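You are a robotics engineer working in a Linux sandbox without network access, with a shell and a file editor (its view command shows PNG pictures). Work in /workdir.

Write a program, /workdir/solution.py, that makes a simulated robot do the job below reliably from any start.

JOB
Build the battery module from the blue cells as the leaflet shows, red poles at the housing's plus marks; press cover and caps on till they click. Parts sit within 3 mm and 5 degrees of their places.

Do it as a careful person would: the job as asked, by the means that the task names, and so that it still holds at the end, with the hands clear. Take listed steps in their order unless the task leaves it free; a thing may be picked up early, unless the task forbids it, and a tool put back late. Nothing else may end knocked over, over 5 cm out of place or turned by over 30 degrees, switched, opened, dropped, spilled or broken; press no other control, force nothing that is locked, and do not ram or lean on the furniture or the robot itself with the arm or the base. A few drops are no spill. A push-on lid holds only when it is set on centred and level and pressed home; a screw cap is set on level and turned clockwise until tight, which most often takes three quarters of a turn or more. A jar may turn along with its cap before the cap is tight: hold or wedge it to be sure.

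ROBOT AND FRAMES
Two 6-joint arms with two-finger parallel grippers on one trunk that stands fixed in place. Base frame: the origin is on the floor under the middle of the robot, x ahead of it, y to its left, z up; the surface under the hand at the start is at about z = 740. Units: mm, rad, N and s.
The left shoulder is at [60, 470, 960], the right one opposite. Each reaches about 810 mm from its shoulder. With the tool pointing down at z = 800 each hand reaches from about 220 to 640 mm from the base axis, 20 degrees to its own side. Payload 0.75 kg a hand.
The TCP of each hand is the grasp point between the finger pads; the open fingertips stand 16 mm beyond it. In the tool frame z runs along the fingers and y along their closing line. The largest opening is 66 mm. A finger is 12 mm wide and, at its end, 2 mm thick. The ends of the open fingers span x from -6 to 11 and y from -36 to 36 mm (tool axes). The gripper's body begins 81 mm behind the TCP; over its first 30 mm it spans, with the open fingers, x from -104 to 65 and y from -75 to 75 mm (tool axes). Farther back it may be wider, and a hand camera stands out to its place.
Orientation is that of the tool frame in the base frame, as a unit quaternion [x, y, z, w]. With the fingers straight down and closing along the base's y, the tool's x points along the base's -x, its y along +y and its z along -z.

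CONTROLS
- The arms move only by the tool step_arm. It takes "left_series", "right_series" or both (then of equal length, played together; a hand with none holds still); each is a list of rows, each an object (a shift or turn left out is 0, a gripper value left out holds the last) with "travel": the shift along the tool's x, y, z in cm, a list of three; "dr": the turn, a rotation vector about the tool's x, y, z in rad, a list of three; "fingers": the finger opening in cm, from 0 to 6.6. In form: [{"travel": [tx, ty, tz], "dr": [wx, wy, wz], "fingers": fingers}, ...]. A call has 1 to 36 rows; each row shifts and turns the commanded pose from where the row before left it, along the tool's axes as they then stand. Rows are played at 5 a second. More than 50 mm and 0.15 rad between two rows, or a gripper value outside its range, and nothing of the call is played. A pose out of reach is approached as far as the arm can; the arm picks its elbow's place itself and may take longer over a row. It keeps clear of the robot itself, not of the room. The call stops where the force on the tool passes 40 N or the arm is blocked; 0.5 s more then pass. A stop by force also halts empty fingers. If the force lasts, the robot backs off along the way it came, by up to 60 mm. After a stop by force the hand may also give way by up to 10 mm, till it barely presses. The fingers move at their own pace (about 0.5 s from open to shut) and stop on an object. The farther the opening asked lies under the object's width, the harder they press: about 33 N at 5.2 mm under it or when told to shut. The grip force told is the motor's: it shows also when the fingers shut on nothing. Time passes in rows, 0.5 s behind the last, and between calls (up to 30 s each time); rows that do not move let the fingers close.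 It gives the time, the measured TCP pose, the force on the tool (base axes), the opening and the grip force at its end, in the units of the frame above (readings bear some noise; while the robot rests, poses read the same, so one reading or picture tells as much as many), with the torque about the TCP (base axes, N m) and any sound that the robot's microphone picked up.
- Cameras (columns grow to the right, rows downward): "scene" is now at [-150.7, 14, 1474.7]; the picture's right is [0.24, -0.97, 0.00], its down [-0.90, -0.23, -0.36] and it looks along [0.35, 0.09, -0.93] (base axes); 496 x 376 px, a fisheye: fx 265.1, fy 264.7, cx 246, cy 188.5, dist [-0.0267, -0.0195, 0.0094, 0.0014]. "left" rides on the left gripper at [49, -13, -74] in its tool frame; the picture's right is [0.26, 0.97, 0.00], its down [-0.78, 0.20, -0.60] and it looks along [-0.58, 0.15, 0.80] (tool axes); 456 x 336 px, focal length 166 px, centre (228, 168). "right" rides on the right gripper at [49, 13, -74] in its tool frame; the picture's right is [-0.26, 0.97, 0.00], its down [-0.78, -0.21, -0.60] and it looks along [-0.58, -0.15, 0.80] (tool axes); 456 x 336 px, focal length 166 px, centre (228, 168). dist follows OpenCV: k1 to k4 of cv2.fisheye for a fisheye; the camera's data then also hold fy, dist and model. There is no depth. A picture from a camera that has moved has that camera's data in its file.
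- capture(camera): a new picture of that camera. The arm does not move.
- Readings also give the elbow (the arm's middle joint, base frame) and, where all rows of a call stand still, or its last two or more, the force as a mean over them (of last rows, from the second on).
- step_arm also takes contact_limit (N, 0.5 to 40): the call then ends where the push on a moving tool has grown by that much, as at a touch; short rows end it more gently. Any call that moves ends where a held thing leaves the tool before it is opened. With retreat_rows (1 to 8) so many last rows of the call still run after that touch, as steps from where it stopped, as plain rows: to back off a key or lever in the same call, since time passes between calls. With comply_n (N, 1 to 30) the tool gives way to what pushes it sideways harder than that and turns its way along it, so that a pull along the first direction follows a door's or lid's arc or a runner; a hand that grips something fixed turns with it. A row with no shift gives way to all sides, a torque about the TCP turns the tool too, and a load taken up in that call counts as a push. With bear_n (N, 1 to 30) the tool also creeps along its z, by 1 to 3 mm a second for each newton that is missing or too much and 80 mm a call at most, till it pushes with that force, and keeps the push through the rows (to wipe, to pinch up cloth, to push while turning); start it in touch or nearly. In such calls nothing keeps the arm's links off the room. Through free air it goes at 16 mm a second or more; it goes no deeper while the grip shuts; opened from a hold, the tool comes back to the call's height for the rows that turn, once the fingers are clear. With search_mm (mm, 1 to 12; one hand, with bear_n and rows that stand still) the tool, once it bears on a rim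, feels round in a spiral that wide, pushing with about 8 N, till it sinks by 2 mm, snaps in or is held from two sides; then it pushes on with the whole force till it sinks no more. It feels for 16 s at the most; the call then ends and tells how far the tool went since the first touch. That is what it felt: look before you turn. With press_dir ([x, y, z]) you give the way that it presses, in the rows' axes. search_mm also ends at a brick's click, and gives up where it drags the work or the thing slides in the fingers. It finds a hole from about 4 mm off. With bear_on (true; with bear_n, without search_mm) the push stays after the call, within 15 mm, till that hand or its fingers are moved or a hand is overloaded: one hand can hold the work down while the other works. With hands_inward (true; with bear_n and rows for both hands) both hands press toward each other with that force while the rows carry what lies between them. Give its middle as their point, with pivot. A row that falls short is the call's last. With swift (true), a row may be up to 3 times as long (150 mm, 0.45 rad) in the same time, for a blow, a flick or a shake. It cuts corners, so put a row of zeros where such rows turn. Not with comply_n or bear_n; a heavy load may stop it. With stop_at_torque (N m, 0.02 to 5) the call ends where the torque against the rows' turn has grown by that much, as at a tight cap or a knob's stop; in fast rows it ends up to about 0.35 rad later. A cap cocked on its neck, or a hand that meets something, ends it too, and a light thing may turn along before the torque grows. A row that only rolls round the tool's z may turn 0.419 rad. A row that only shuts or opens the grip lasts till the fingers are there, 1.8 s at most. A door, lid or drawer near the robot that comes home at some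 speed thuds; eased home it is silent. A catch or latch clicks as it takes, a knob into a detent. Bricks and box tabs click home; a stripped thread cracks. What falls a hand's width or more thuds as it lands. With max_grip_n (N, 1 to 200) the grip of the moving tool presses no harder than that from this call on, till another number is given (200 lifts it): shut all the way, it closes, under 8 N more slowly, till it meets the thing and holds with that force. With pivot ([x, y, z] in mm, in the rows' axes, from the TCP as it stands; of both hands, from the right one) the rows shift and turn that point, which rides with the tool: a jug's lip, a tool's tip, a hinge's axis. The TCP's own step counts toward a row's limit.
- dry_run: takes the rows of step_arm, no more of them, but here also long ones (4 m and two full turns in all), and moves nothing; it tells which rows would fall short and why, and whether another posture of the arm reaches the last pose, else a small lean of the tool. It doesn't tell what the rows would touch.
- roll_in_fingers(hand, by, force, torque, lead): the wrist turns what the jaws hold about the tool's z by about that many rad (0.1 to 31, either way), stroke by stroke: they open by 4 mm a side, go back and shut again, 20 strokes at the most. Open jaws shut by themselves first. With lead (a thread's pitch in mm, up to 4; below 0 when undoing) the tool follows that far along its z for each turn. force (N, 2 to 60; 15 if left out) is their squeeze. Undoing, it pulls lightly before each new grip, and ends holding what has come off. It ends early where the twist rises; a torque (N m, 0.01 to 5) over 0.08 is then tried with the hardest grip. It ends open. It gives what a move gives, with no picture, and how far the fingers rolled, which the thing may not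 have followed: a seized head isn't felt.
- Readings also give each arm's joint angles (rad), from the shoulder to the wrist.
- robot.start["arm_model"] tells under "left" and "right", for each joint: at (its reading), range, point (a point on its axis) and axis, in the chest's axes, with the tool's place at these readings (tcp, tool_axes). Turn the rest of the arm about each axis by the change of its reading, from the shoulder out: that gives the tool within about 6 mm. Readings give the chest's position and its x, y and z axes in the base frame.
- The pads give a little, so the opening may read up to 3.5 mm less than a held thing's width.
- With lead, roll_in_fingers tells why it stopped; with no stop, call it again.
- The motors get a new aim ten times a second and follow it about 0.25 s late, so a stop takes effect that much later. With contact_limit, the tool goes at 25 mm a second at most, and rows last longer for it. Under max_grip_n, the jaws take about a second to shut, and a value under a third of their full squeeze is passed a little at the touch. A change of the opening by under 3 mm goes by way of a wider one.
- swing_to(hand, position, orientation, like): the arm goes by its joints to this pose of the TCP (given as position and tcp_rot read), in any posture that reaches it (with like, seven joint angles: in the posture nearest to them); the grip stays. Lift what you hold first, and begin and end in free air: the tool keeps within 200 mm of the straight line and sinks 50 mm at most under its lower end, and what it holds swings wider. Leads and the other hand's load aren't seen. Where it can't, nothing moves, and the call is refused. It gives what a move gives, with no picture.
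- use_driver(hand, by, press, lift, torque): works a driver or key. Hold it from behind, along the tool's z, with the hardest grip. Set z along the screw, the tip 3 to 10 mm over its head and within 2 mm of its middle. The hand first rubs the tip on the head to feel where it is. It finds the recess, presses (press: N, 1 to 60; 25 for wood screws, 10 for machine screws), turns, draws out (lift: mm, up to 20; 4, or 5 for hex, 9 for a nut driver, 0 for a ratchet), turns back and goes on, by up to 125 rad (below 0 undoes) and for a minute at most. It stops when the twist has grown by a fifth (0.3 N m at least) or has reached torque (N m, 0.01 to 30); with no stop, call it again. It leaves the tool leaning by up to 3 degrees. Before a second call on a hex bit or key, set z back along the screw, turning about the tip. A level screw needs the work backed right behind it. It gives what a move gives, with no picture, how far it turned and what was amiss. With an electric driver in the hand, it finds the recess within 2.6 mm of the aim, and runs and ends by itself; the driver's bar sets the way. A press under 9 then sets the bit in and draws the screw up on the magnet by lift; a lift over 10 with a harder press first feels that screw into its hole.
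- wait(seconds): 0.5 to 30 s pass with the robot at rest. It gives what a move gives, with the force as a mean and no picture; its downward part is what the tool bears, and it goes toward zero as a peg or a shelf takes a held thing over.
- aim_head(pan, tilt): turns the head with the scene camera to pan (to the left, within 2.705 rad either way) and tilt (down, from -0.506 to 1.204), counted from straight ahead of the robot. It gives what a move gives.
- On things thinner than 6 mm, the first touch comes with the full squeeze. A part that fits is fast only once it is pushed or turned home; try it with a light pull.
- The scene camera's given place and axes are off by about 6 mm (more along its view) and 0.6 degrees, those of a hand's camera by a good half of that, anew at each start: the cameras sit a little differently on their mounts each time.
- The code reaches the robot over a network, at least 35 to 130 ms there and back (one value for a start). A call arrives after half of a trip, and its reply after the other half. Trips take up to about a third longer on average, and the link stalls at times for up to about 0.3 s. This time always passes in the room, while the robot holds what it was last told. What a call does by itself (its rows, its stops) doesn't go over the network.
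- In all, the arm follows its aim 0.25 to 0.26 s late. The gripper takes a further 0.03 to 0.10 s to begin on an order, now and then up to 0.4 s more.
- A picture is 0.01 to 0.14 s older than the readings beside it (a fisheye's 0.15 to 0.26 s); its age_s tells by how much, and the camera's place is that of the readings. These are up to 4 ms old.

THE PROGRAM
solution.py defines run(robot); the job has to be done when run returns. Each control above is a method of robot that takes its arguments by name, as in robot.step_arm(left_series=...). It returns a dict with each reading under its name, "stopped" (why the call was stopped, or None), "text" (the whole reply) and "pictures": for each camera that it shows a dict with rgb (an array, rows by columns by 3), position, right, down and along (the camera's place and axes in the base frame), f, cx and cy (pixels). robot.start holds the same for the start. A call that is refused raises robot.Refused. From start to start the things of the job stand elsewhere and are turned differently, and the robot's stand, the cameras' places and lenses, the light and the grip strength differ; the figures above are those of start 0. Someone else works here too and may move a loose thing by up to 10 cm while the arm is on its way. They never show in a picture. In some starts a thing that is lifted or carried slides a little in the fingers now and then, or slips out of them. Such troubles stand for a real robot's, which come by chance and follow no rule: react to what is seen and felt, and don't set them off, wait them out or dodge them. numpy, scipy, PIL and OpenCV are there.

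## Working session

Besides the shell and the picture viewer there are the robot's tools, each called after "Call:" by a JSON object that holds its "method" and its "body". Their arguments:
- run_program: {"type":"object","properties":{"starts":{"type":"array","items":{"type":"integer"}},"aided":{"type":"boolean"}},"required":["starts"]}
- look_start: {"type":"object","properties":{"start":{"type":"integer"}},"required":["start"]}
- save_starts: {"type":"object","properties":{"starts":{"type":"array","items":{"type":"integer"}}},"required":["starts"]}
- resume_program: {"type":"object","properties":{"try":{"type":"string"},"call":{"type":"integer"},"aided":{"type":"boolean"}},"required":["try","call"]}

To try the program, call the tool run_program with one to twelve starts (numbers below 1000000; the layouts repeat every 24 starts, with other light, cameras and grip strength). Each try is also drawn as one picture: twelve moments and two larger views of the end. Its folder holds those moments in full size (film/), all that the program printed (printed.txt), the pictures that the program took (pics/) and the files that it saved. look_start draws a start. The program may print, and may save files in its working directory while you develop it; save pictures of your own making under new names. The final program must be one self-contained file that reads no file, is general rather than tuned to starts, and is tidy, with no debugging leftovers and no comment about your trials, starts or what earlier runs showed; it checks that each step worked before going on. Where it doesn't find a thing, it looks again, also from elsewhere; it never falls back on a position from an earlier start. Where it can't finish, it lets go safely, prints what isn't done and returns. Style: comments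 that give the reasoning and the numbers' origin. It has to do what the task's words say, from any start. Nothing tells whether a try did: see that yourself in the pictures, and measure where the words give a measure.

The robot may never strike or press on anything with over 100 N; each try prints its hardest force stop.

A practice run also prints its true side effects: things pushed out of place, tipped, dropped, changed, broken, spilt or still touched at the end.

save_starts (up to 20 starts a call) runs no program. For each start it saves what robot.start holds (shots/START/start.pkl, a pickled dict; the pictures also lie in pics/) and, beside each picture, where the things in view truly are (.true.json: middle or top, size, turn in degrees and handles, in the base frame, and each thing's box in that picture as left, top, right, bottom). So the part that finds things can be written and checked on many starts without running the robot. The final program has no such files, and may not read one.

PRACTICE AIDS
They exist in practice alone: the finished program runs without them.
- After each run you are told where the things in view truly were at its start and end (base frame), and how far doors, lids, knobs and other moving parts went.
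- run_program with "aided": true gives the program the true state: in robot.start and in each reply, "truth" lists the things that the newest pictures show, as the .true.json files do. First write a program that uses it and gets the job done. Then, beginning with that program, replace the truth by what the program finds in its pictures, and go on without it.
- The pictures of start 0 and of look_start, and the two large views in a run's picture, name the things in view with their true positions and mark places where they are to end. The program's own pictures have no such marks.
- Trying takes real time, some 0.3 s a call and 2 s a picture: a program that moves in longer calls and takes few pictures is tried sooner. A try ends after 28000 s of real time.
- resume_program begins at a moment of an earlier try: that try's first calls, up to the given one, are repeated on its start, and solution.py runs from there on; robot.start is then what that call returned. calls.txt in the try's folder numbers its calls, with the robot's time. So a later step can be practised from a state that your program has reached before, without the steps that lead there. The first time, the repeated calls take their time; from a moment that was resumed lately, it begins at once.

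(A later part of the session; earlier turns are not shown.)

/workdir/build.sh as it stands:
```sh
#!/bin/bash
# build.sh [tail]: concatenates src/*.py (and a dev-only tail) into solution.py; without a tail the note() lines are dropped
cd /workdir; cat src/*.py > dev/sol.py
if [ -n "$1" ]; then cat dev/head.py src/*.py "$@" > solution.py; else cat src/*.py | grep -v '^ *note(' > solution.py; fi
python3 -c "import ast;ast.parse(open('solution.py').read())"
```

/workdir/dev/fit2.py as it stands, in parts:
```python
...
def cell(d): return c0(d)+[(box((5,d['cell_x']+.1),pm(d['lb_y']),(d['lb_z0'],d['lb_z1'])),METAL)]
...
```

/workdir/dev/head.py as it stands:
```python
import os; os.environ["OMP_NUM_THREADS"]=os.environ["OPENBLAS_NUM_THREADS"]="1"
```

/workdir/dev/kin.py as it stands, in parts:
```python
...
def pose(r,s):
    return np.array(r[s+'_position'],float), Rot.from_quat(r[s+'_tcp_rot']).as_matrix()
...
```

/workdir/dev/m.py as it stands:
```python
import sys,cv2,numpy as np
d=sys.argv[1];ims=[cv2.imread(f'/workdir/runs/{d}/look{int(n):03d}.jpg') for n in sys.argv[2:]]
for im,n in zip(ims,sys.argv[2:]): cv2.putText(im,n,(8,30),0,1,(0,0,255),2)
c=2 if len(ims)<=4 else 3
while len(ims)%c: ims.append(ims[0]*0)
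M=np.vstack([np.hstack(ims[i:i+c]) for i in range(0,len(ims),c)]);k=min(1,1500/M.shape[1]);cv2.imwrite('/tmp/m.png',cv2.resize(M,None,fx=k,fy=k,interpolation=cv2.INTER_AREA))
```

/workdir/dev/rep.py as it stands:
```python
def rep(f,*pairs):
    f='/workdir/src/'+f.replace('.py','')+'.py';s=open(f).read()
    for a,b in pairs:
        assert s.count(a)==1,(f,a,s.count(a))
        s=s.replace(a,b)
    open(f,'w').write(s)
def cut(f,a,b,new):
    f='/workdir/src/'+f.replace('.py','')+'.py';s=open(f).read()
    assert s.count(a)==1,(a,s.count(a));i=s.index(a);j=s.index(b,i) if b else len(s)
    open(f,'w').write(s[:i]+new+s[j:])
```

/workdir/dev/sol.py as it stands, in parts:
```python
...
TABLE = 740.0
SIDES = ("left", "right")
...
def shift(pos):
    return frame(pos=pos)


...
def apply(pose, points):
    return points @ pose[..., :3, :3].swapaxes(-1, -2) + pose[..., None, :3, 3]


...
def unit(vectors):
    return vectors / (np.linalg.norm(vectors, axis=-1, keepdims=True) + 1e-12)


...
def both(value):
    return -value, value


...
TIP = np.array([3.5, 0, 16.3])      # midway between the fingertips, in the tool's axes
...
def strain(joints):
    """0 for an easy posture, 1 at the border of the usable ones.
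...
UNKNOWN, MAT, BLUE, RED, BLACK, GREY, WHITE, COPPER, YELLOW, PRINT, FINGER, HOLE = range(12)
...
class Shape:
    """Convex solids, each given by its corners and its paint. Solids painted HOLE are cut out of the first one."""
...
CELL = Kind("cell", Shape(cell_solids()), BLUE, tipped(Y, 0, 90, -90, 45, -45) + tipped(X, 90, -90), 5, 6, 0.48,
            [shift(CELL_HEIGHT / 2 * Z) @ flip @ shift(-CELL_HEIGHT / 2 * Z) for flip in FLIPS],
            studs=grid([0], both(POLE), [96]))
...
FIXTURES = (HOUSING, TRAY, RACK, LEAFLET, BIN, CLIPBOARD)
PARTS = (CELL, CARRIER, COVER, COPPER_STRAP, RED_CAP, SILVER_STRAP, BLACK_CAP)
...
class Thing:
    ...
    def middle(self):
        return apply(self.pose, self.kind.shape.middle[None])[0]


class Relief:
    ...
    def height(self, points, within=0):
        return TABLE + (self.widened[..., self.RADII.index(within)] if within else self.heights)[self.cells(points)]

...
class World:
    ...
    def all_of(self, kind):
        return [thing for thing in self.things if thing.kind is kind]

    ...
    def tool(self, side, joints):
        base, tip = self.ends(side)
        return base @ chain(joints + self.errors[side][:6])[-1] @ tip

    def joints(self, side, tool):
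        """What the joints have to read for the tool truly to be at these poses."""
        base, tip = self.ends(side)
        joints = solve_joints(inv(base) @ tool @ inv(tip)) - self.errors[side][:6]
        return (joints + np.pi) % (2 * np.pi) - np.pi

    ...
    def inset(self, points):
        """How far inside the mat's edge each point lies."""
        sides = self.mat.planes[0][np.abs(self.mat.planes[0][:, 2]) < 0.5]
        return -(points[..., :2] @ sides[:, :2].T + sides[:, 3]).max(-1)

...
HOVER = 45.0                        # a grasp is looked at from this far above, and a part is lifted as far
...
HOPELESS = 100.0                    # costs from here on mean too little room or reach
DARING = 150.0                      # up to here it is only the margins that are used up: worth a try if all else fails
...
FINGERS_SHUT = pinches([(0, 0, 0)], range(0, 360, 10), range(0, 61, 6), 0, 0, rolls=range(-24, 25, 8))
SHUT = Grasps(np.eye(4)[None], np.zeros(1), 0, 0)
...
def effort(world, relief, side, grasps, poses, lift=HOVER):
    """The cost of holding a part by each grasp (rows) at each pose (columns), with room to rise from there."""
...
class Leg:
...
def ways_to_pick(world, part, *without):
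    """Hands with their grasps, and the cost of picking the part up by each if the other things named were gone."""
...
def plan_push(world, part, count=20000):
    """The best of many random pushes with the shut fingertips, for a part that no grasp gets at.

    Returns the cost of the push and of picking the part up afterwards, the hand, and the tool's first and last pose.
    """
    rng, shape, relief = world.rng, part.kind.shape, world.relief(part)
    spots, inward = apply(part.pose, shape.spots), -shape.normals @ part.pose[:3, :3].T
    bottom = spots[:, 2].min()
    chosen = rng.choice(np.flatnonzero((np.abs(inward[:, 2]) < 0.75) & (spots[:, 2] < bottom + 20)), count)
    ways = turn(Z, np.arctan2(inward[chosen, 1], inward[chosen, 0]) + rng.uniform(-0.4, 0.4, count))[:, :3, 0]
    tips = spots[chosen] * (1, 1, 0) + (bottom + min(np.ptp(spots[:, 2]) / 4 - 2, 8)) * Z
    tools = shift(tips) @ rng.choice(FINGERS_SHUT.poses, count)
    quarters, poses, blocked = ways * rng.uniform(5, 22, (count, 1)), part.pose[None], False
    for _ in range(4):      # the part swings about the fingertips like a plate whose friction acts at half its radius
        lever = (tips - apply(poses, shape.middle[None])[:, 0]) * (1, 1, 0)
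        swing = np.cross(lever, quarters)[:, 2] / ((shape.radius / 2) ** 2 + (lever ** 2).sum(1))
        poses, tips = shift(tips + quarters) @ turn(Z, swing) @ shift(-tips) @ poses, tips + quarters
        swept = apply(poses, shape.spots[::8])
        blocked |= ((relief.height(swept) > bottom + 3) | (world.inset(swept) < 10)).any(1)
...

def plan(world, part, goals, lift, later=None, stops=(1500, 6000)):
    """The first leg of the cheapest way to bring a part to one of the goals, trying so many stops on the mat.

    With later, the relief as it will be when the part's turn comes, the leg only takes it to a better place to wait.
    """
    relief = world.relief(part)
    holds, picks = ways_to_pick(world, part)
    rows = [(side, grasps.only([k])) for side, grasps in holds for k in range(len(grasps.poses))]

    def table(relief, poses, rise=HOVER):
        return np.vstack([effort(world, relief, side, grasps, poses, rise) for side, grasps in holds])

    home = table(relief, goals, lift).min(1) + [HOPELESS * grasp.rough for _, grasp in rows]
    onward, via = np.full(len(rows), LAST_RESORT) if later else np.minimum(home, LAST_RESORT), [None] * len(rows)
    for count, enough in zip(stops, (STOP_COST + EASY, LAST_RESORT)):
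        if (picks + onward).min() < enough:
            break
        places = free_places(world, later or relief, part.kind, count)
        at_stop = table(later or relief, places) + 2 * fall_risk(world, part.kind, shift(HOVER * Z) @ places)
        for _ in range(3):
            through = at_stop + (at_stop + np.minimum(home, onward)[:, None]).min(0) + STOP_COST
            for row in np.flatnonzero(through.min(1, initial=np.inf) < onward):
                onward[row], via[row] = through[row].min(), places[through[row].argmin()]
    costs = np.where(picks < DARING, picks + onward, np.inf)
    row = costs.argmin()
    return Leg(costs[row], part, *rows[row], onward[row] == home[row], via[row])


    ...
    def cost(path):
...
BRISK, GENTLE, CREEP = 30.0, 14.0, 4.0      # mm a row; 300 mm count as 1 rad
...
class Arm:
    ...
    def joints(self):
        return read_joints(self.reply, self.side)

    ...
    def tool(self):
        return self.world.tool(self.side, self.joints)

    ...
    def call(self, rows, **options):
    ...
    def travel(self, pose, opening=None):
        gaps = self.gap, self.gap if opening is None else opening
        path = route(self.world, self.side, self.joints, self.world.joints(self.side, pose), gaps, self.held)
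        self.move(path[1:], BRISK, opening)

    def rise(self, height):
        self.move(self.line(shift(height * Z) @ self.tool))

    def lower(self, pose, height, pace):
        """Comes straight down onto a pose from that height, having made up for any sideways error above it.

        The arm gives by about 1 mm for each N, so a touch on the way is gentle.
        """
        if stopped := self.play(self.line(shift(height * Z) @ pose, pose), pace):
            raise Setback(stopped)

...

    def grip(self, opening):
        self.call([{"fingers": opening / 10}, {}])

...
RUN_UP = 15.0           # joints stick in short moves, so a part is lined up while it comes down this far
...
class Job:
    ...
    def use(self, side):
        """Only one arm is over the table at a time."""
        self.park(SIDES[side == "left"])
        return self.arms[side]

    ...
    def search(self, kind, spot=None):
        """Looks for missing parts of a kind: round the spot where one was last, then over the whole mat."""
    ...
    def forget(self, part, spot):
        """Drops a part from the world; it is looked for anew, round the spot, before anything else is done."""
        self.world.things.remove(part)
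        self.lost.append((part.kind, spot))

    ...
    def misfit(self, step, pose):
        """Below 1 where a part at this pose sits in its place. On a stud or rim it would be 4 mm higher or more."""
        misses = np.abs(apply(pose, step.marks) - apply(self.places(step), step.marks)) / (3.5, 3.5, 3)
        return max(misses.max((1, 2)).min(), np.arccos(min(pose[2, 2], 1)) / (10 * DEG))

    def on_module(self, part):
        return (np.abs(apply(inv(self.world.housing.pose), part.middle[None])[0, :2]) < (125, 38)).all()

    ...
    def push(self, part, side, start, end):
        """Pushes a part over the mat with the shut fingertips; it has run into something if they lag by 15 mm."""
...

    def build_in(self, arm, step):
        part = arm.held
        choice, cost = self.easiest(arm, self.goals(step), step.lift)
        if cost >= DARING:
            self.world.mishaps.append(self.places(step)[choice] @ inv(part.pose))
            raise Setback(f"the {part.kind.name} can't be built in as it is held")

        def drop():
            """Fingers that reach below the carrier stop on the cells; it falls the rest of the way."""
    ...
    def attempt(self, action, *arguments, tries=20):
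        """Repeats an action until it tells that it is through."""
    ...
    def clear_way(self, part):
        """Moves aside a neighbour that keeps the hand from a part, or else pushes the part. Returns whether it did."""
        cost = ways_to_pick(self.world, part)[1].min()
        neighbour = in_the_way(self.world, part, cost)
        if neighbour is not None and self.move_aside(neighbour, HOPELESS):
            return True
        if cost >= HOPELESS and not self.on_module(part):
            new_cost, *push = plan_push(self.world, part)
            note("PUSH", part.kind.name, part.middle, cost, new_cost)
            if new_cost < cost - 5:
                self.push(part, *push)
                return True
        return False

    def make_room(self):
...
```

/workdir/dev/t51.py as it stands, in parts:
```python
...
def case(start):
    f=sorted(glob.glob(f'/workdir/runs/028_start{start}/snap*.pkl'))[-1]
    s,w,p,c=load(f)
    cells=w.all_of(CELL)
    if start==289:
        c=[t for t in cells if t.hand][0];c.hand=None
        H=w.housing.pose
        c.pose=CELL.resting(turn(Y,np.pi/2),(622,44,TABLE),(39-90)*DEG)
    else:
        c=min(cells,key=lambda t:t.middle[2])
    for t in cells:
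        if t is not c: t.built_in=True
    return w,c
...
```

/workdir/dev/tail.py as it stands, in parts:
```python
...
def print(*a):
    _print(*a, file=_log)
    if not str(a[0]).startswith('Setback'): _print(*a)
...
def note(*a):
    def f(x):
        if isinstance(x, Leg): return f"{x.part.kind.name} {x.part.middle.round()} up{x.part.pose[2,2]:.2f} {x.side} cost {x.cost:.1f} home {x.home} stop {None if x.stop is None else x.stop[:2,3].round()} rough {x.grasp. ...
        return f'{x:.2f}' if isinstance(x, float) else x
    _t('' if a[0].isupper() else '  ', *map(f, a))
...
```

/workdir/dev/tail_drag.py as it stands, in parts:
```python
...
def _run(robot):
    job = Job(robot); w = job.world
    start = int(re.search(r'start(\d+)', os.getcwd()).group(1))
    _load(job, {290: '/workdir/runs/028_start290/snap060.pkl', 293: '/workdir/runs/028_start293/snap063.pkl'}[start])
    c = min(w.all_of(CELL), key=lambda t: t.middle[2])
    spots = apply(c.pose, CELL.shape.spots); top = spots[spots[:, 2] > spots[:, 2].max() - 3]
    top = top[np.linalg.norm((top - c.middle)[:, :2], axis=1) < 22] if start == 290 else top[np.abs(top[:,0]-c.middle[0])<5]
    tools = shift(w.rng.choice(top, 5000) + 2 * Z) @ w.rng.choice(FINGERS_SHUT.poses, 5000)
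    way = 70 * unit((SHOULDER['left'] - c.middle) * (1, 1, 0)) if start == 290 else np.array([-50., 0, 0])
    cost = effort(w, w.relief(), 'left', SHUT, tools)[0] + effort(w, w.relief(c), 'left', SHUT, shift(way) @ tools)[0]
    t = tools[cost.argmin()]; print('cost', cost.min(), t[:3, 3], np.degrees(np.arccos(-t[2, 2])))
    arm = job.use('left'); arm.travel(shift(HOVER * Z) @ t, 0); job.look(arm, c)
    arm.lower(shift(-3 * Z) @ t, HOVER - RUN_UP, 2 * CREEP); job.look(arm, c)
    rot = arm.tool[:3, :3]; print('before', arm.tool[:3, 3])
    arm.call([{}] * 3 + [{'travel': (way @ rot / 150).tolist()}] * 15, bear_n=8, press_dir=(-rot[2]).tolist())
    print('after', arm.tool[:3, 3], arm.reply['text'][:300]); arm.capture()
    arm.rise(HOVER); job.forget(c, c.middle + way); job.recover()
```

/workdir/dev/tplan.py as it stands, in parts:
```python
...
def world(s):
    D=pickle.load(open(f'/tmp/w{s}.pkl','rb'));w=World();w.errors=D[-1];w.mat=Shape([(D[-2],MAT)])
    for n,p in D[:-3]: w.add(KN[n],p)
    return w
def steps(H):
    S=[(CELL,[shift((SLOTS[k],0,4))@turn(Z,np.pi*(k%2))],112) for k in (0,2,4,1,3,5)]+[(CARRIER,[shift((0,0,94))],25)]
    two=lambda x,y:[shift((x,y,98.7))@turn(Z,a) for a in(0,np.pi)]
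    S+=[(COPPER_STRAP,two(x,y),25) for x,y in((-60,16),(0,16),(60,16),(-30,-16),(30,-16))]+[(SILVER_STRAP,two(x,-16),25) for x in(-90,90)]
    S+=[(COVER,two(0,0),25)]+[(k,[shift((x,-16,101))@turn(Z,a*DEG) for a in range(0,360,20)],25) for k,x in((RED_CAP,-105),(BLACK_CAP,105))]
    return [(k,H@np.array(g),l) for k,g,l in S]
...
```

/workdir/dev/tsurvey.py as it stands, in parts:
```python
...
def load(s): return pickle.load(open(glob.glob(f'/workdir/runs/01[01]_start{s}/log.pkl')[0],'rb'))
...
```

```bash
cd /workdir && cat runs/029_start290/trace.txt | cut -c1-200 | grep -v "^left\|^right" | head -30; python3 dev/m.py 029_start290 1 2
```

```text
cost 1.8818760563388577 [721.  190.9 783.4] 48.500105182585784
    call#1 t688 r n29  gap66.0 F[ 3 -1  4]  
      miss [-1.9  0.2  3.8] q [-22.2  -7.6  -8.3  14.7  10.4 -18.6] way [-1. -1.  1. -1.  1.  1.] fr [1.00] at [-0.607, -0.625, 2.046, -0.007, 1.695, -0.099] aim [-0.5895, -0.6262, 2.0518, -0.0229, 1.
    call#2 t694 l n29  gap0.0 F[-13   4   4]  
      miss [1.7 3.6 2.3] q [ 5.1 -4.3  1.3  4.   0.4 -2.1] way [-1.  1. -1. -1. -1.  1.] fr [1.00] at [-0.293, 1.101, 0.74, -0.71, 0.672, 0.78] aim [-0.3028, 1.093, 0.7214, -0.7196, 0.6674, 0.7867]
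    look#1 cell held=False ok=True pres 1.66 agree 0.73 d [0.3 0.6 0.5] [ 0.5 -0.4 -0.6] true [-224.  250.    7.] yaw 47 tilt 90 err [0.4 0.2 1. ]
    call#4 t697 l n10  gap0.0 F[-13   4   8]  
      miss [ 2.2 -0.6  4.2] q [  0.9   3.5 -18.9   5.6   9.2 -11.3] way [-1.  1. -1. -1. -1.  1.] fr [1.05] at [-0.298, 1.208, 0.686, -0.77, 0.632, 0.843] aim [-0.3039, 1.1928, 0.6875, -0.7813, 0.6189
    look#2 cell held=False ok=True pres 1.39 agree 0.50 d [0.8 0.2 0.2] [-0.4 -0.3 -0.6] true [-224.  250.    7.] yaw 71 tilt 90 err [1.  0.5 0.4]
before [723.2 190.  784.2]
    CALL#6 t702 l n18 {'bear_n': 8} gap0.0 F[14 -6  8]  
after [669.3 211.4 759. ] time_s: 701.5
    call#8 t704 l n7  gap0.0 F[10 -3 -8]  
      miss [ -9.7   5.3 -23. ] q [ 2.3 19.7 28.2 -7.6 -4.7 14.9] way [ 0.5 -1.   1.   1.   1.  -1. ] fr [1.05] at [-0.288, 0.932, 1.271, -1.222, 0.459, 1.372] aim [-0.288, 0.8722, 1.241, -1.2163, 0.46
    call#9 t705 l n5  gap0.0 F[ 3  1 -5]  
      miss [ 0.4 -0.4 -0.1] q [  0.3   2.7  -6.8  13.4   5.3 -18.1] way [-1. -1. -1.  1.  1. -1.] fr [1.12] at [-0.29, 0.915, 1.236, -1.201, 0.469, 1.339] aim [-0.2955, 0.8712, 1.2261, -1.2162, 0.4647
    call#10 t709 l n16  gap66.0 F[ 2 -2 -5]  
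      miss [ 0.2 -0.2 -0.2] q [ 0.1  0.5 -0.3 -0.9 -1.   2.6] way [-1. -1. -1.  1.  1. -1.] fr [1.13] at [-0.494, 0.784, 0.805, 0.101, 1.361, -0.489] aim [-0.4994, 0.7426, 0.7875, 0.1047, 1.3618, -0.4
    call#12 t714 l n20  gap66.0 F[10 -4 -1]  
    call#13 t718 l n20  gap66.0 F[ 8 -6 -1]  
      miss [-0.8  0.9 -0.2] q [ 1.4 -5.   9.6 -2.  -5.4  1.3] way [-1. -1.  1.  1. -1.  1.] fr [1.13] at [-0.513, 0.672, 1.04, 0.257, 1.026, 2.546] aim [-0.5197, 0.6377, 1.0284, 0.2622, 1.028, 2.5499]
    call#15 t725 l n30  gap66.0 F[-6  2  1]  
      miss [ 0.8  0.1 -0.7] q [ 1.   4.6 -6.  -1.3  2.3  3.3] way [ 1.  1. -1. -1.  1. -1.] fr [1.11] at [-0.368, 0.723, 0.92, -0.072, 1.276, 0.187] aim [-0.3637, 0.7096, 0.9083, -0.0728, 1.2732, 0.17
SEARCHED cell [681.8 208.5 752.4] -> [([496.0, -57.0, 800.0], np.float64(1.0)), ([745.0, 183.0, 755.0], np.float64(-0.03))]  true [-223.  251.    7.] yaw -42 tilt 90 err [-1.2 -1.4  3.4]
END cpu 4 calls 16
```

View /tmp/m.png

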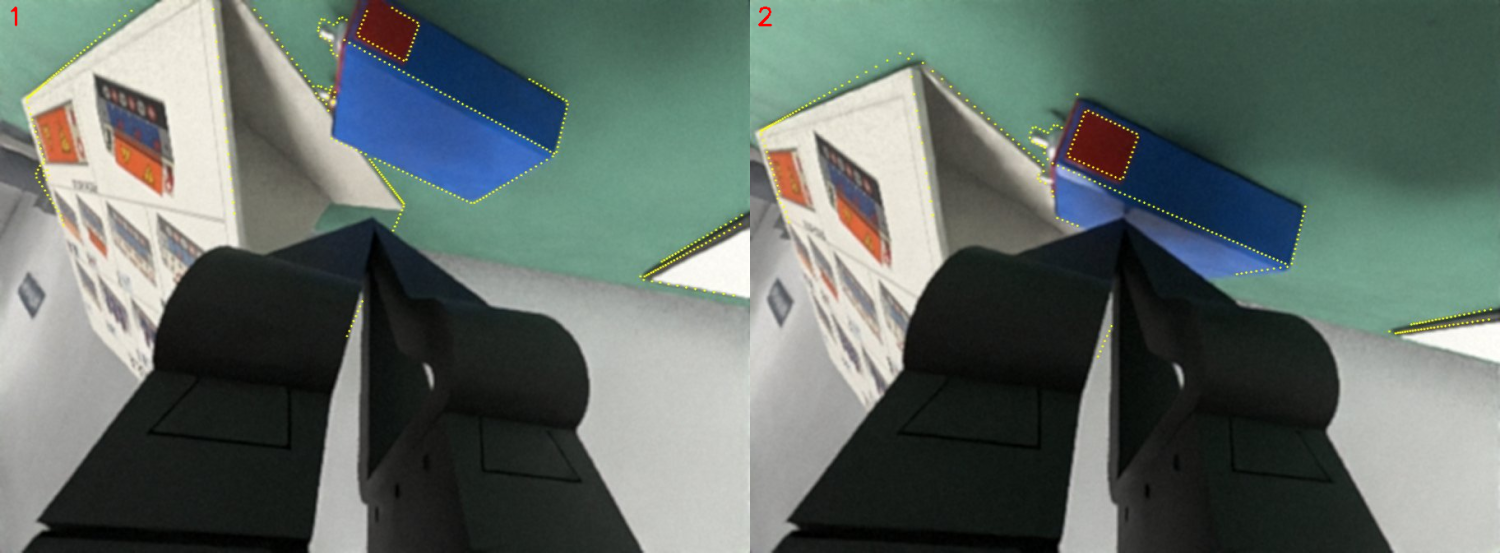

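```bash
cd /workdir && python3 - <<'EOF'
p='dev/tail_drag.py';s=open(p).read()
s=s.replace("top = top[np.linalg.norm((top - c.middle)[:, :2], axis=1) < 22]","top = top[np.linalg.norm((top - c.middle - (12, -5, 0))[:, :2], axis=1) < 9]")
s=s.replace("    arm.call([{}] * 3 + [{'travel': (way @ rot / 150).tolist()}] * 15, bear_n=8,","    arm.call([{}] * 10 + [{'travel': (way @ rot / 250).tolist()}] * 20, bear_n=18,")
s=s.replace("arm.reply['text'][:300]","arm.reply['left_ft_force']")
open(p,'w').write(s)
EOF
./build.sh dev/tail.py dev/tail_drag.py
```

```text
(no output)
```

Call:
{"method": "resume_program", "body": {"try": "028_start290", "call": 266, "aided": true}}

```text
start 290: the program ran to its end; ended at 723 s after 16 calls; force stops 0; side effects: none; picture: runs/030_start290/film.png
truly, at the start (base frame, mm): blue cell middle [395.0, 170.0, 797.0], turned -90.0 degrees; blue cell middle [395.0, 255.0, 797.0], turned -90.0 degrees; blue cell middle [409.0, 434.0, 753.0], turned 72.0 degrees; blue cell middle [637.0, 221.0, 791.0], turned 44.0 degrees; blue cell middle [535.0, 255.0, 797.0], turned 90.0 degrees; blue cell middle [642.0, 327.0, 753.0], turned 16.0 degrees; busbar carrier middle [346.0, -142.0, 751.0], turned -92.0 degrees; copper strap middle [345.0, -441.0, 745.0], turned 105.0 degrees; copper strap middle [555.0, -190.0, 745.0], turned 67.0 degrees; copper strap middle [634.0, -376.0, 745.0], turned 76.0 degrees; copper strap middle [387.0, -165.0, 745.0], turned -170.0 degrees; copper strap middle [339.0, -12.0, 745.0], turned 49.0 degrees; silver strap middle [480.0, -206.0, 745.0], turned -159.0 degrees; silver strap middle [391.0, -103.0, 745.0], turned -67.0 degrees; busbar cover middle [490.0, -377.0, 748.0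], turned -79.0 degrees; red pole cap middle [276.0, -231.0, 750.0], turned -84.0 degrees
truly, at the end (base frame, mm): blue cell middle [486.0, 25.0, 801.0], turned -90.0 degrees; blue cell middle [735.0, 174.0, 753.0], turned -134.0 degrees; blue cell middle [485.0, -35.0, 801.0], turned -90.0 degrees; blue cell middle [486.0, -64.0, 801.0], turned 90.0 degrees; blue cell middle [485.0, -94.0, 801.0], turned -90.0 degrees; blue cell middle [485.0, -4.0, 801.0], turned 90.0 degrees; busbar carrier middle [346.0, -142.0, 751.0], turned -92.0 degrees; copper strap middle [345.0, -441.0, 745.0], turned 105.0 degrees; silver strap middle [480.0, -206.0, 745.0], turned -159.0 degrees; busbar cover middle [490.0, -377.0, 748.0], turned -79.0 degrees; black pole cap middle [596.0, -208.0, 750.0], turned -33.0 degrees; module housing middle [485.0, -50.0, 793.0], turned -90.0 degrees; module leaflet middle [757.0, -101.0, 873.0], turned -91.0 degrees; clipboard middle [845.0, 470.0, 749.0], turned -4.0 degrees
cost 5.307778168626672 [744.5 183.  783.1] 60.321410897078444
before [746.9 181.2 785. ]
after [747.3 181.3 784.5] [0.2, 0.1, 4.4]
```

```bash
cd /workdir && cat runs/030_start290/trace.txt | cut -c1-330 | grep -v "^left\|^right\|miss \[" | head -12
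```

```text
cost 5.307778168626672 [744.5 183.  783.1] 60.321410897078444
    call#1 t688 r n29  gap66.0 F[ 4 -3  3]  
    call#2 t694 l n30  gap0.0 F[-10   2   7]  
    look#1 cell held=False ok=True pres 1.86 agree 0.86 d [0.6 1.1 0.3] [ 1.  -0.7 -0.5] true [-224.  250.    7.] yaw 47 tilt 90 err [0.3 0.4 0.9]
    call#4 t697 l n10  gap0.0 F[-6  2  9]  
    look#2 cell held=False ok=True pres 1.12 agree 0.08/0.08/0.23/0.37 d [-1.9  0.1  0.4] [-0.6  0.5 -5.5] true [-224.  250.    7.] yaw 37 tilt 90 err [0.9 0.5 2.3]
before [746.9 181.2 785. ]
    CALL#6 t699 l n30 {'bear_n': 18} gap0.0 F[0 0 4]  ['left hand out of reach, approached as far as the arm can:row 1 (row 1: joint 2 at its end (1 is at the shoulder); short by 0.0 mm and 0.0 rad)']
after [747.3 181.3 784.5] [0.2, 0.1, 4.4]
    call#8 t701 l n8  gap0.0 F[ 13  -4 -10]  
    call#9 t703 l n5  gap0.0 F[ 2 -1  3]  
    call#10 t707 l n18  gap66.0 F[16 -8  0]  
```

```bash
cd /workdir && python3 - <<'EOF'
p='dev/tail_drag.py';s=open(p).read()
s=s.replace("    t = tools[cost.argmin()]","    cost += 30 * strain(w.joints('left', shift(-14 * Z) @ tools)) ** 2\n    t = tools[cost.argmin()]")
s=s.replace("(12, -5, 0))[:, :2], axis=1) < 9]","(0, 0, 0))[:, :2], axis=1) < 14]").replace("bear_n=18","bear_n=12").replace("np.degrees(np.arccos(-t[2, 2])))","np.degrees(np.arccos(-t[2, 2])), w.joints('left', t))")
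open(p,'w').write(s)
EOF
./build.sh dev/tail.py dev/tail_drag.py
```

```text
(no output)
```

Call:
{"method": "resume_program", "body": {"try": "028_start290", "call": 266, "aided": true}}

```text
start 290: the program ran to its end; ended at 729 s after 16 calls; force stops 0; side effects: none; picture: runs/031_start290/film.png
truly, at the start (base frame, mm): blue cell middle [395.0, 170.0, 797.0], turned -90.0 degrees; blue cell middle [395.0, 255.0, 797.0], turned -90.0 degrees; blue cell middle [409.0, 434.0, 753.0], turned 72.0 degrees; blue cell middle [637.0, 221.0, 791.0], turned 44.0 degrees; blue cell middle [535.0, 255.0, 797.0], turned 90.0 degrees; blue cell middle [642.0, 327.0, 753.0], turned 16.0 degrees; busbar carrier middle [346.0, -142.0, 751.0], turned -92.0 degrees; copper strap middle [345.0, -441.0, 745.0], turned 105.0 degrees; copper strap middle [555.0, -190.0, 745.0], turned 67.0 degrees; copper strap middle [634.0, -376.0, 745.0], turned 76.0 degrees; copper strap middle [387.0, -165.0, 745.0], turned -170.0 degrees; copper strap middle [339.0, -12.0, 745.0], turned 49.0 degrees; silver strap middle [480.0, -206.0, 745.0], turned -159.0 degrees; silver strap middle [391.0, -103.0, 745.0], turned -67.0 degrees; busbar cover middle [490.0, -377.0, 748.0], turned -79.0 degrees; red pole cap middle [276.0, -231.0, 750.0], turned -84.0 degrees
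truly, at the end (base frame, mm): blue cell middle [486.0, 25.0, 801.0], turned -90.0 degrees; blue cell middle [737.0, 173.0, 753.0], turned -133.0 degrees; blue cell middle [485.0, -35.0, 801.0], turned -90.0 degrees; blue cell middle [486.0, -64.0, 801.0], turned 90.0 degrees; blue cell middle [485.0, -94.0, 801.0], turned -90.0 degrees; blue cell middle [485.0, -4.0, 801.0], turned 90.0 degrees; busbar carrier middle [346.0, -142.0, 751.0], turned -92.0 degrees; copper strap middle [345.0, -441.0, 745.0], turned 105.0 degrees; silver strap middle [480.0, -206.0, 745.0], turned -159.0 degrees; busbar cover middle [490.0, -377.0, 748.0], turned -79.0 degrees; black pole cap middle [596.0, -208.0, 750.0], turned -33.0 degrees; module housing middle [485.0, -50.0, 793.0], turned -90.0 degrees; module leaflet middle [757.0, -101.0, 873.0], turned -91.0 degrees; clipboard middle [845.0, 470.0, 749.0], turned -4.0 degrees
cost 17.364467943955464 [725.4 191.1 782.7] 52.317798288363136 [-0.3  1.2  0.8 -0.9  0.4  1.6]
before [728.5 191.4 784.1]
after [690.6 204.1 757.8] [15.5, -6.1, 9.5]
```

Call:
{"method": "resume_program", "body": {"try": "028_start293", "call": 300, "aided": true}}

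```text
start 293: the program ran to its end; ended at 827 s after 18 calls; force stops 0; side effects: none; picture: runs/032_start293/film.png
truly, at the start (base frame, mm): blue cell middle [341.0, 2.0, 791.0], turned 98.0 degrees; blue cell middle [395.0, 255.0, 797.0], turned -90.0 degrees; blue cell middle [483.0, 214.0, 797.0], turned -59.0 degrees; blue cell middle [648.0, 164.0, 791.0], turned 112.0 degrees; blue cell middle [573.0, 292.0, 797.0], turned -153.0 degrees; blue cell middle [555.0, 426.0, 753.0], turned -136.0 degrees; busbar carrier middle [577.0, -350.0, 761.0], turned -90.0 degrees; copper strap middle [499.0, -505.0, 745.0], turned 156.0 degrees; copper strap middle [457.0, -285.0, 745.0], turned -97.0 degrees; copper strap middle [379.0, -208.0, 745.0], turned 70.0 degrees; copper strap middle [311.0, -75.0, 745.0], turned 119.0 degrees; copper strap middle [368.0, -462.0, 745.0], turned 52.0 degrees; silver strap middle [397.0, -34.0, 745.0], turned 82.0 degrees; silver strap middle [381.0, -119.0, 745.0], turned 64.0 degrees; busbar cover middle [313.0, -286.0, 748.0], turned -91.0 degrees; red pole cap middle [609.0, -52.0, 750.0], turned -88.0 degrees
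truly, at the end (base frame, mm): blue cell middle [486.0, -95.0, 801.0], turned -89.0 degrees; blue cell middle [486.0, -65.0, 801.0], turned 90.0 degrees; blue cell middle [486.0, 25.0, 801.0], turned -90.0 degrees; blue cell middle [485.0, -5.0, 801.0], turned 90.0 degrees; blue cell middle [486.0, -35.0, 801.0], turned -90.0 degrees; blue cell middle [401.0, -32.0, 753.0], turned 0.0 degrees; busbar carrier middle [577.0, -350.0, 761.0], turned -90.0 degrees; copper strap middle [499.0, -505.0, 745.0], turned 156.0 degrees; copper strap middle [457.0, -285.0, 745.0], turned -97.0 degrees; copper strap middle [379.0, -208.0, 745.0], turned 70.0 degrees; copper strap middle [311.0, -75.0, 745.0], turned 119.0 degrees; copper strap middle [368.0, -462.0, 745.0], turned 52.0 degrees; silver strap middle [429.0, -391.0, 745.0], turned 71.0 degrees; silver strap middle [381.0, -119.0, 745.0], turned 64.0 degrees; busbar cover middle [313.0, -286.0, 748.0], turned -91.0 degrees; red pole cap middle [509.0, -319.0, 750.0], turned -67.0 degrees
cost 0.20747931769915448 [425.4   8.  820.9] 23.999999999999975 [-0.9  0.7  1.3  0.2  0.7  2.5]
before [426.    8.7 820.2]
after [378.9  -3.3 805.7] [-2.8, 0.3, 8.6]
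```

```bash
cd /workdir && for r in runs/031_start290 runs/032_start293; do cat $r/trace.txt | cut -c1-330 | grep  "CALL\|SEARCHED\|look"; done
```

```text
    look#1 cell held=False ok=True pres 1.70 agree 0.78 d [-1.  -0.8  0.1] [-0.5  0.5 -0.8] true [-224.  250.    7.] yaw 47 tilt 90 err [-0.3  0.1  1.4]
    look#2 cell held=False ok=True pres 1.47 agree 0.63 d [-0.1  1.1 -0.4] [ 0.4 -0.7  0.9] true [-224.  250.    7.] yaw 64 tilt 90 err [-0.1  0.8  2.2]
    CALL#6 t704 l n30 {'bear_n': 12} gap0.0 F[16 -6 10]  
SEARCHED cell [682.1 209.6 754.2] -> [([496.0, -57.0, 800.0], np.float64(1.0)), ([748.0, 182.0, 754.0], np.float64(0.05))]  true [-223.  252.    7.] yaw -43 tilt 90 err [-0.1  0.2  2.4]
    look#1 cell held=False ok=True pres 1.86 agree 0.62/0.74 d [-4.4  0.5  0.4] [1.4 0.4 9.1] true [-31. -47.  29.] yaw -89 tilt 90 err [-0.9 -4.   1.4]
    look#2 cell held=False ok=True pres 1.86 agree 0.71 d [ 0.4 -0.4  0.8] [ 1.  -0.3 -0.8] true [-31. -47.  29.] yaw -89 tilt 90 err [-1.7 -3.7  2.6]
    CALL#7 t792 l n30 {'bear_n': 12} gap0.0 F[-3  0  9]  
SEARCHED cell [380.3 -19.9 777.3] -> [([481.0, -67.0, 800.0], np.float64(1.0)), ([397.0, -34.0, 754.0], np.float64(0.02))]  true [-18. -84.   7.] yaw -90 tilt 90 err [-0.5  0.1  1.1]
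```

```bash
cd /workdir && cd dev && sed -i 's/(39-90)\*DEG)/(39)*DEG)/' t51.py && cat > t52.py <<'EOF'
from t51 import *
import inspect,sol
src=inspect.getsource(sol.plan_push)
variants={'base':src,
 'high':src.replace("(bottom + min(np.ptp(spots[:, 2]) / 4 - 2, 8)) * Z","np.outer(bottom + rng.uniform(0.15, 0.7, count) * min(np.ptp(spots[:, 2]), 30) - 2, Z)"),
 'high+wide':src.replace("(bottom + min(np.ptp(spots[:, 2]) / 4 - 2, 8)) * Z","np.outer(bottom + rng.uniform(0.15, 0.7, count) * min(np.ptp(spots[:, 2]), 30) - 2, Z)").replace("-0.4, 0.4","-0.7, 0.7")}
for start in (289,298,290):
    w,c=case(start)
    print(start,c.middle,c.pose[:3,2].round(2),'pick',ways_to_pick(w,c)[1].min().round())
    for n,s in variants.items():
        exec(s,sol.__dict__)
        for rep in range(2):
            t=time.time();cost,side,a,b=sol.plan_push(w,c)
            print('  ',n,round(cost,1),side,apply(a,TIP[None])[0].round(),apply(b,TIP[None])[0].round(),'lean %.0f'%np.degrees(np.arccos(-a[2,2])),'%.0fs'%(time.time()-t))
EOF
python3 t52.py
```

```text
289 [622.   44.  752.5] [0.8 0.6 0. ] pick 163.0
   base 323.3 left [646.  96. 747.] [616.  59. 747.] lean 38 3s
   base 452.9 left [654. 109. 747.] [625.  68. 747.] lean 39 2s
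   high 328.2 left [661.  88. 757.] [625.  39. 757.] lean 43 2s
   high 316.7 left [646.  96. 747.] [626.  68. 747.] lean 42 2s
   high+wide 305.1 left [616. 104. 757.] [625.  33. 757.] lean 47 2s
   high+wide 312.8 left [657.  92. 757.] [635.  59. 757.] lean 36 2s
298 [645.9   7.5 756.1] [ 0.7  0.7 -0.1] pick 161.0
   base inf left [688.  32. 747.] [653.  65. 747.] lean 17 2s
   base inf left [567.   7. 750.] [633. -30. 750.] lean 54 2s
   high inf left [689.  53. 760.] [632.  17. 760.] lean 25 2s
   high inf left [699. -14. 752.] [637.  18. 752.] lean 20 2s
   high+wide inf left [592. -27. 747.] [668.  18. 747.] lean 47 2s
   high+wide inf left [699. -21. 752.] [639.  44. 752.] lean 33 2s
290 [746.2 182.6 752.8] [-0.7 -0.7 -0. ] pick 285.0
   base 3.4 left [694. 154. 747.] [743. 248. 747.] lean 44 2s
   base 146.1 left [695. 157. 747.] [726. 223. 747.] lean 37 2s
   high 4.5 left [694. 140. 748.] [729. 225. 748.] lean 50 2s
   high 2.9 left [693. 147. 759.] [740. 231. 759.] lean 43 2s
   high+wide 7.9 left [694. 144. 757.] [715. 213. 757.] lean 43 2s
   high+wide 4.8 left [713. 137. 753.] [727. 218. 753.] lean 49 2s
```

```bash
cd /workdir/dev && cat > /tmp/e.py <<'EOF'
from rep import rep
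rep('e_plans',('''def plan(world, part, goals, lift, later=None, stops=(1500, 6000)):''','''def plan_tipping(world, cell):
    """For a cell on edge: the cost, hand, tool pose and way with which fingertips on its top best tip it over."""
    top, across = apply(cell.pose, CELL.shape.corners)[:, 2].max(), unit(cell.pose[:3, 0] * (1, 1, 0))
    tools, relief, options = shift((*cell.middle[:2], top + 2)) @ FINGERS_SHUT.poses, world.relief(cell), []
    for side, way in product(SIDES, both(40 * across)):     # it topples once its top has gone as far as it is thick
        landing = apply(shift(way) @ cell.pose, CELL.shape.spots)
        blocked = np.mean((relief.height(landing) > TABLE + 12) | (world.inset(landing) < 60))
        costs = sum(effort(world, relief, side, SHUT, poses)[0] for poses in (tools, shift(way - 20 * Z) @ tools))
        options.append((costs.min() + 10 * HOPELESS * blocked, side, tools[costs.argmin()], way))
    return min(options, key=lambda option: option[0])


def plan(world, part, goals, lift, later=None, stops=(1500, 6000)):'''))
rep('f_arms',('''    def grip(self, opening):''','''    def drag(self, way):
        """Bears down, which takes 2 s to build up, and keeps that push along the way."""
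        axes = self.tool[:3, :3]
        self.call([{}] * 10 + [{"travel": (way @ axes / 200).tolist()}] * 20, bear_n=12, press_dir=(-axes[2]).tolist())

    def grip(self, opening):'''))
rep('g_job',('''    def build_in(self, arm, step):''','''    def tip_over(self, cell, side, pose, way):
        arm = self.use(side)
        arm.travel(shift(HOVER * Z) @ pose, 0)
        arm.lower(shift(-3 * Z) @ pose, HOVER - RUN_UP, 2 * CREEP)
        self.forget(cell, cell.middle + way)
        arm.drag(way)
        arm.rise(HOVER)

    def build_in(self, arm, step):'''),
('''        if cost >= HOPELESS and not self.on_module(part):
            new_cost, *push = plan_push(self.world, part)
            note("PUSH", part.kind.name, part.middle, cost, new_cost)
            if new_cost < cost - 5:
                self.push(part, *push)
                return True
        return False
''','''        if cost < HOPELESS or self.on_module(part):
            return False
        new_cost, *push = plan_push(self.world, part)
        note("PUSH", part.kind.name, part.middle, cost, new_cost)
        if new_cost < cost - 5:
            self.push(part, *push)
            return True
        if part.kind is CELL and abs(part.pose[2, 0]) < 0.3 and cost >= DARING:
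            new_cost, *tipping = plan_tipping(self.world, part)
            note("TIP", new_cost)
            if new_cost < HOPELESS:
                self.tip_over(part, *tipping)
                return True
        return False
'''),
('''        """Moves aside a neighbour that keeps the hand from a part, or else pushes the part. Returns whether it did."""''',
 '''        """Moves aside a neighbour that keeps the hand from a part, or else the part itself. Returns whether it did."""'''))
EOF
PYTHONPATH=. python3 /tmp/e.py; cd .. && cat > dev/tail_drag.py <<'EOF'
# dev only: continue from a snapshot
def _load(job, f):
    s = pickle.load(open(f, 'rb')); w = job.world; K = {k.name: k for k in FIXTURES + PARTS}
    w.things = [Thing(K[n], p, sl, h, b) for n, p, sl, h, b in s['things']]; w.errors = {k: v.copy() for k, v in s['errors'].items()}
    w.mounts = dict(s['mounts']); w.seen_at = dict(s['seen_at']); w.covariance = s['cov'].copy(); w.mat = Shape([(s['mat'], MAT)])
    for arm in job.arms.values(): arm.palette.mat, arm.palette.level = s['palette']
def _run(robot):
    job = Job(robot); w = job.world
    start = int(re.search(r'start(\d+)', os.getcwd()).group(1))
    _load(job, {290: '/workdir/runs/028_start290/snap060.pkl', 293: '/workdir/runs/028_start293/snap063.pkl'}[start])
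    for step in job.steps[:5]:
        step.part = min(w.all_of(CELL), key=lambda c: job.misfit(step, c.pose)); step.part.built_in = True
    print(job.attempt(job.advance, job.steps[5]))
EOF
./build.sh dev/tail.py dev/tail_drag.py; cd dev; cat > t53.py <<'EOF'
from t51 import *
w,c=case(293);print(plan_tipping(w,c))
EOF
python3 t53.py
```

```text
(np.float64(0.07829199802864668), 'left', array([[ -0.6,   0. ,   0.8, 425.9],
       [ -0.2,   1. ,  -0.2, -17.5],
       [ -0.8,  -0.3,  -0.6, 821.4],
       [  0. ,   0. ,   0. ,   1. ]]), array([-40. ,  -0.4,   0. ]))
```

Call:
{"method": "resume_program", "body": {"try": "028_start293", "call": 300, "aided": true}}

```text
start 293: the program ran to its end; ended at 906 s after 45 calls; force stops 0; side effects: none; picture: runs/033_start293/film.png
truly, at the start (base frame, mm): blue cell middle [341.0, 2.0, 791.0], turned 98.0 degrees; blue cell middle [395.0, 255.0, 797.0], turned -90.0 degrees; blue cell middle [483.0, 214.0, 797.0], turned -59.0 degrees; blue cell middle [648.0, 164.0, 791.0], turned 112.0 degrees; blue cell middle [573.0, 292.0, 797.0], turned -153.0 degrees; blue cell middle [555.0, 426.0, 753.0], turned -136.0 degrees; busbar carrier middle [577.0, -350.0, 761.0], turned -90.0 degrees; copper strap middle [499.0, -505.0, 745.0], turned 156.0 degrees; copper strap middle [457.0, -285.0, 745.0], turned -97.0 degrees; copper strap middle [379.0, -208.0, 745.0], turned 70.0 degrees; copper strap middle [311.0, -75.0, 745.0], turned 119.0 degrees; copper strap middle [368.0, -462.0, 745.0], turned 52.0 degrees; silver strap middle [397.0, -34.0, 745.0], turned 82.0 degrees; silver strap middle [381.0, -119.0, 745.0], turned 64.0 degrees; busbar cover middle [313.0, -286.0, 748.0],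 turned -91.0 degrees; red pole cap middle [609.0, -52.0, 750.0], turned -88.0 degrees
truly, at the end (base frame, mm): blue cell middle [485.0, -95.0, 801.0], turned -89.0 degrees; blue cell middle [486.0, -65.0, 801.0], turned 90.0 degrees; blue cell middle [486.0, 25.0, 801.0], turned -90.0 degrees; blue cell middle [485.0, -5.0, 801.0], turned 90.0 degrees; blue cell middle [486.0, -35.0, 801.0], turned -90.0 degrees; blue cell middle [485.0, -125.0, 801.0], turned 90.0 degrees; busbar carrier middle [577.0, -350.0, 761.0], turned -90.0 degrees; copper strap middle [499.0, -505.0, 745.0], turned 156.0 degrees; copper strap middle [457.0, -285.0, 745.0], turned -97.0 degrees; copper strap middle [379.0, -208.0, 745.0], turned 70.0 degrees; copper strap middle [311.0, -75.0, 745.0], turned 119.0 degrees; copper strap middle [368.0, -462.0, 745.0], turned 52.0 degrees; silver strap middle [429.0, -391.0, 745.0], turned 71.0 degrees; silver strap middle [381.0, -119.0, 745.0], turned 64.0 degrees; busbar cover middle [313.0, -286.0, 748.0], turned -91.0 degrees; red pole cap middle [509.0, -319.0, 750.0], turned -67.0 degrees
True
```

```bash
cd /workdir && grep -E "Setback|SEARCHED|PUSH|TIP|LEG|END|misfit" runs/033_start293/trace.txt | cut -c1-190
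```

```text
 PUSH cell [433.8 -21.  775.3] 153.34 152.57
 TIP 0.08
SEARCHED cell [393.8 -21.4 775.3] -> [([395.0, -20.0, 755.0], np.float64(-0.03))]  true [-32. -84.   7.] yaw 89 tilt 90 err [ 0.1 -1.5  2.8]
 LEG cell [395. -20. 755.] up-0.03 left cost 17.0 home False stop [324.  29.] rough True w57 lean 17
 LEG cell [324.  28. 790.] up1.00 right cost 1.7 home True stop None rough False w56 lean 15
   held misfit 0.48
   misfit 0.62 [ 0.7 -2.4  1.5]
END cpu 22 calls 45
```

```bash
cd /workdir && ./build.sh && awk 'length>120' solution.py | wc -l && grep -c "note(\|truth\|pickle\|open(" solution.py; python3 -m pyflakes solution.py 2>&1 | head; rm -rf /tmp/src_034; cp -r src /tmp/src_034; cp solution.py dev/cand_034.py
```

```text
0
0
python3.13: No module named pyflakes
```

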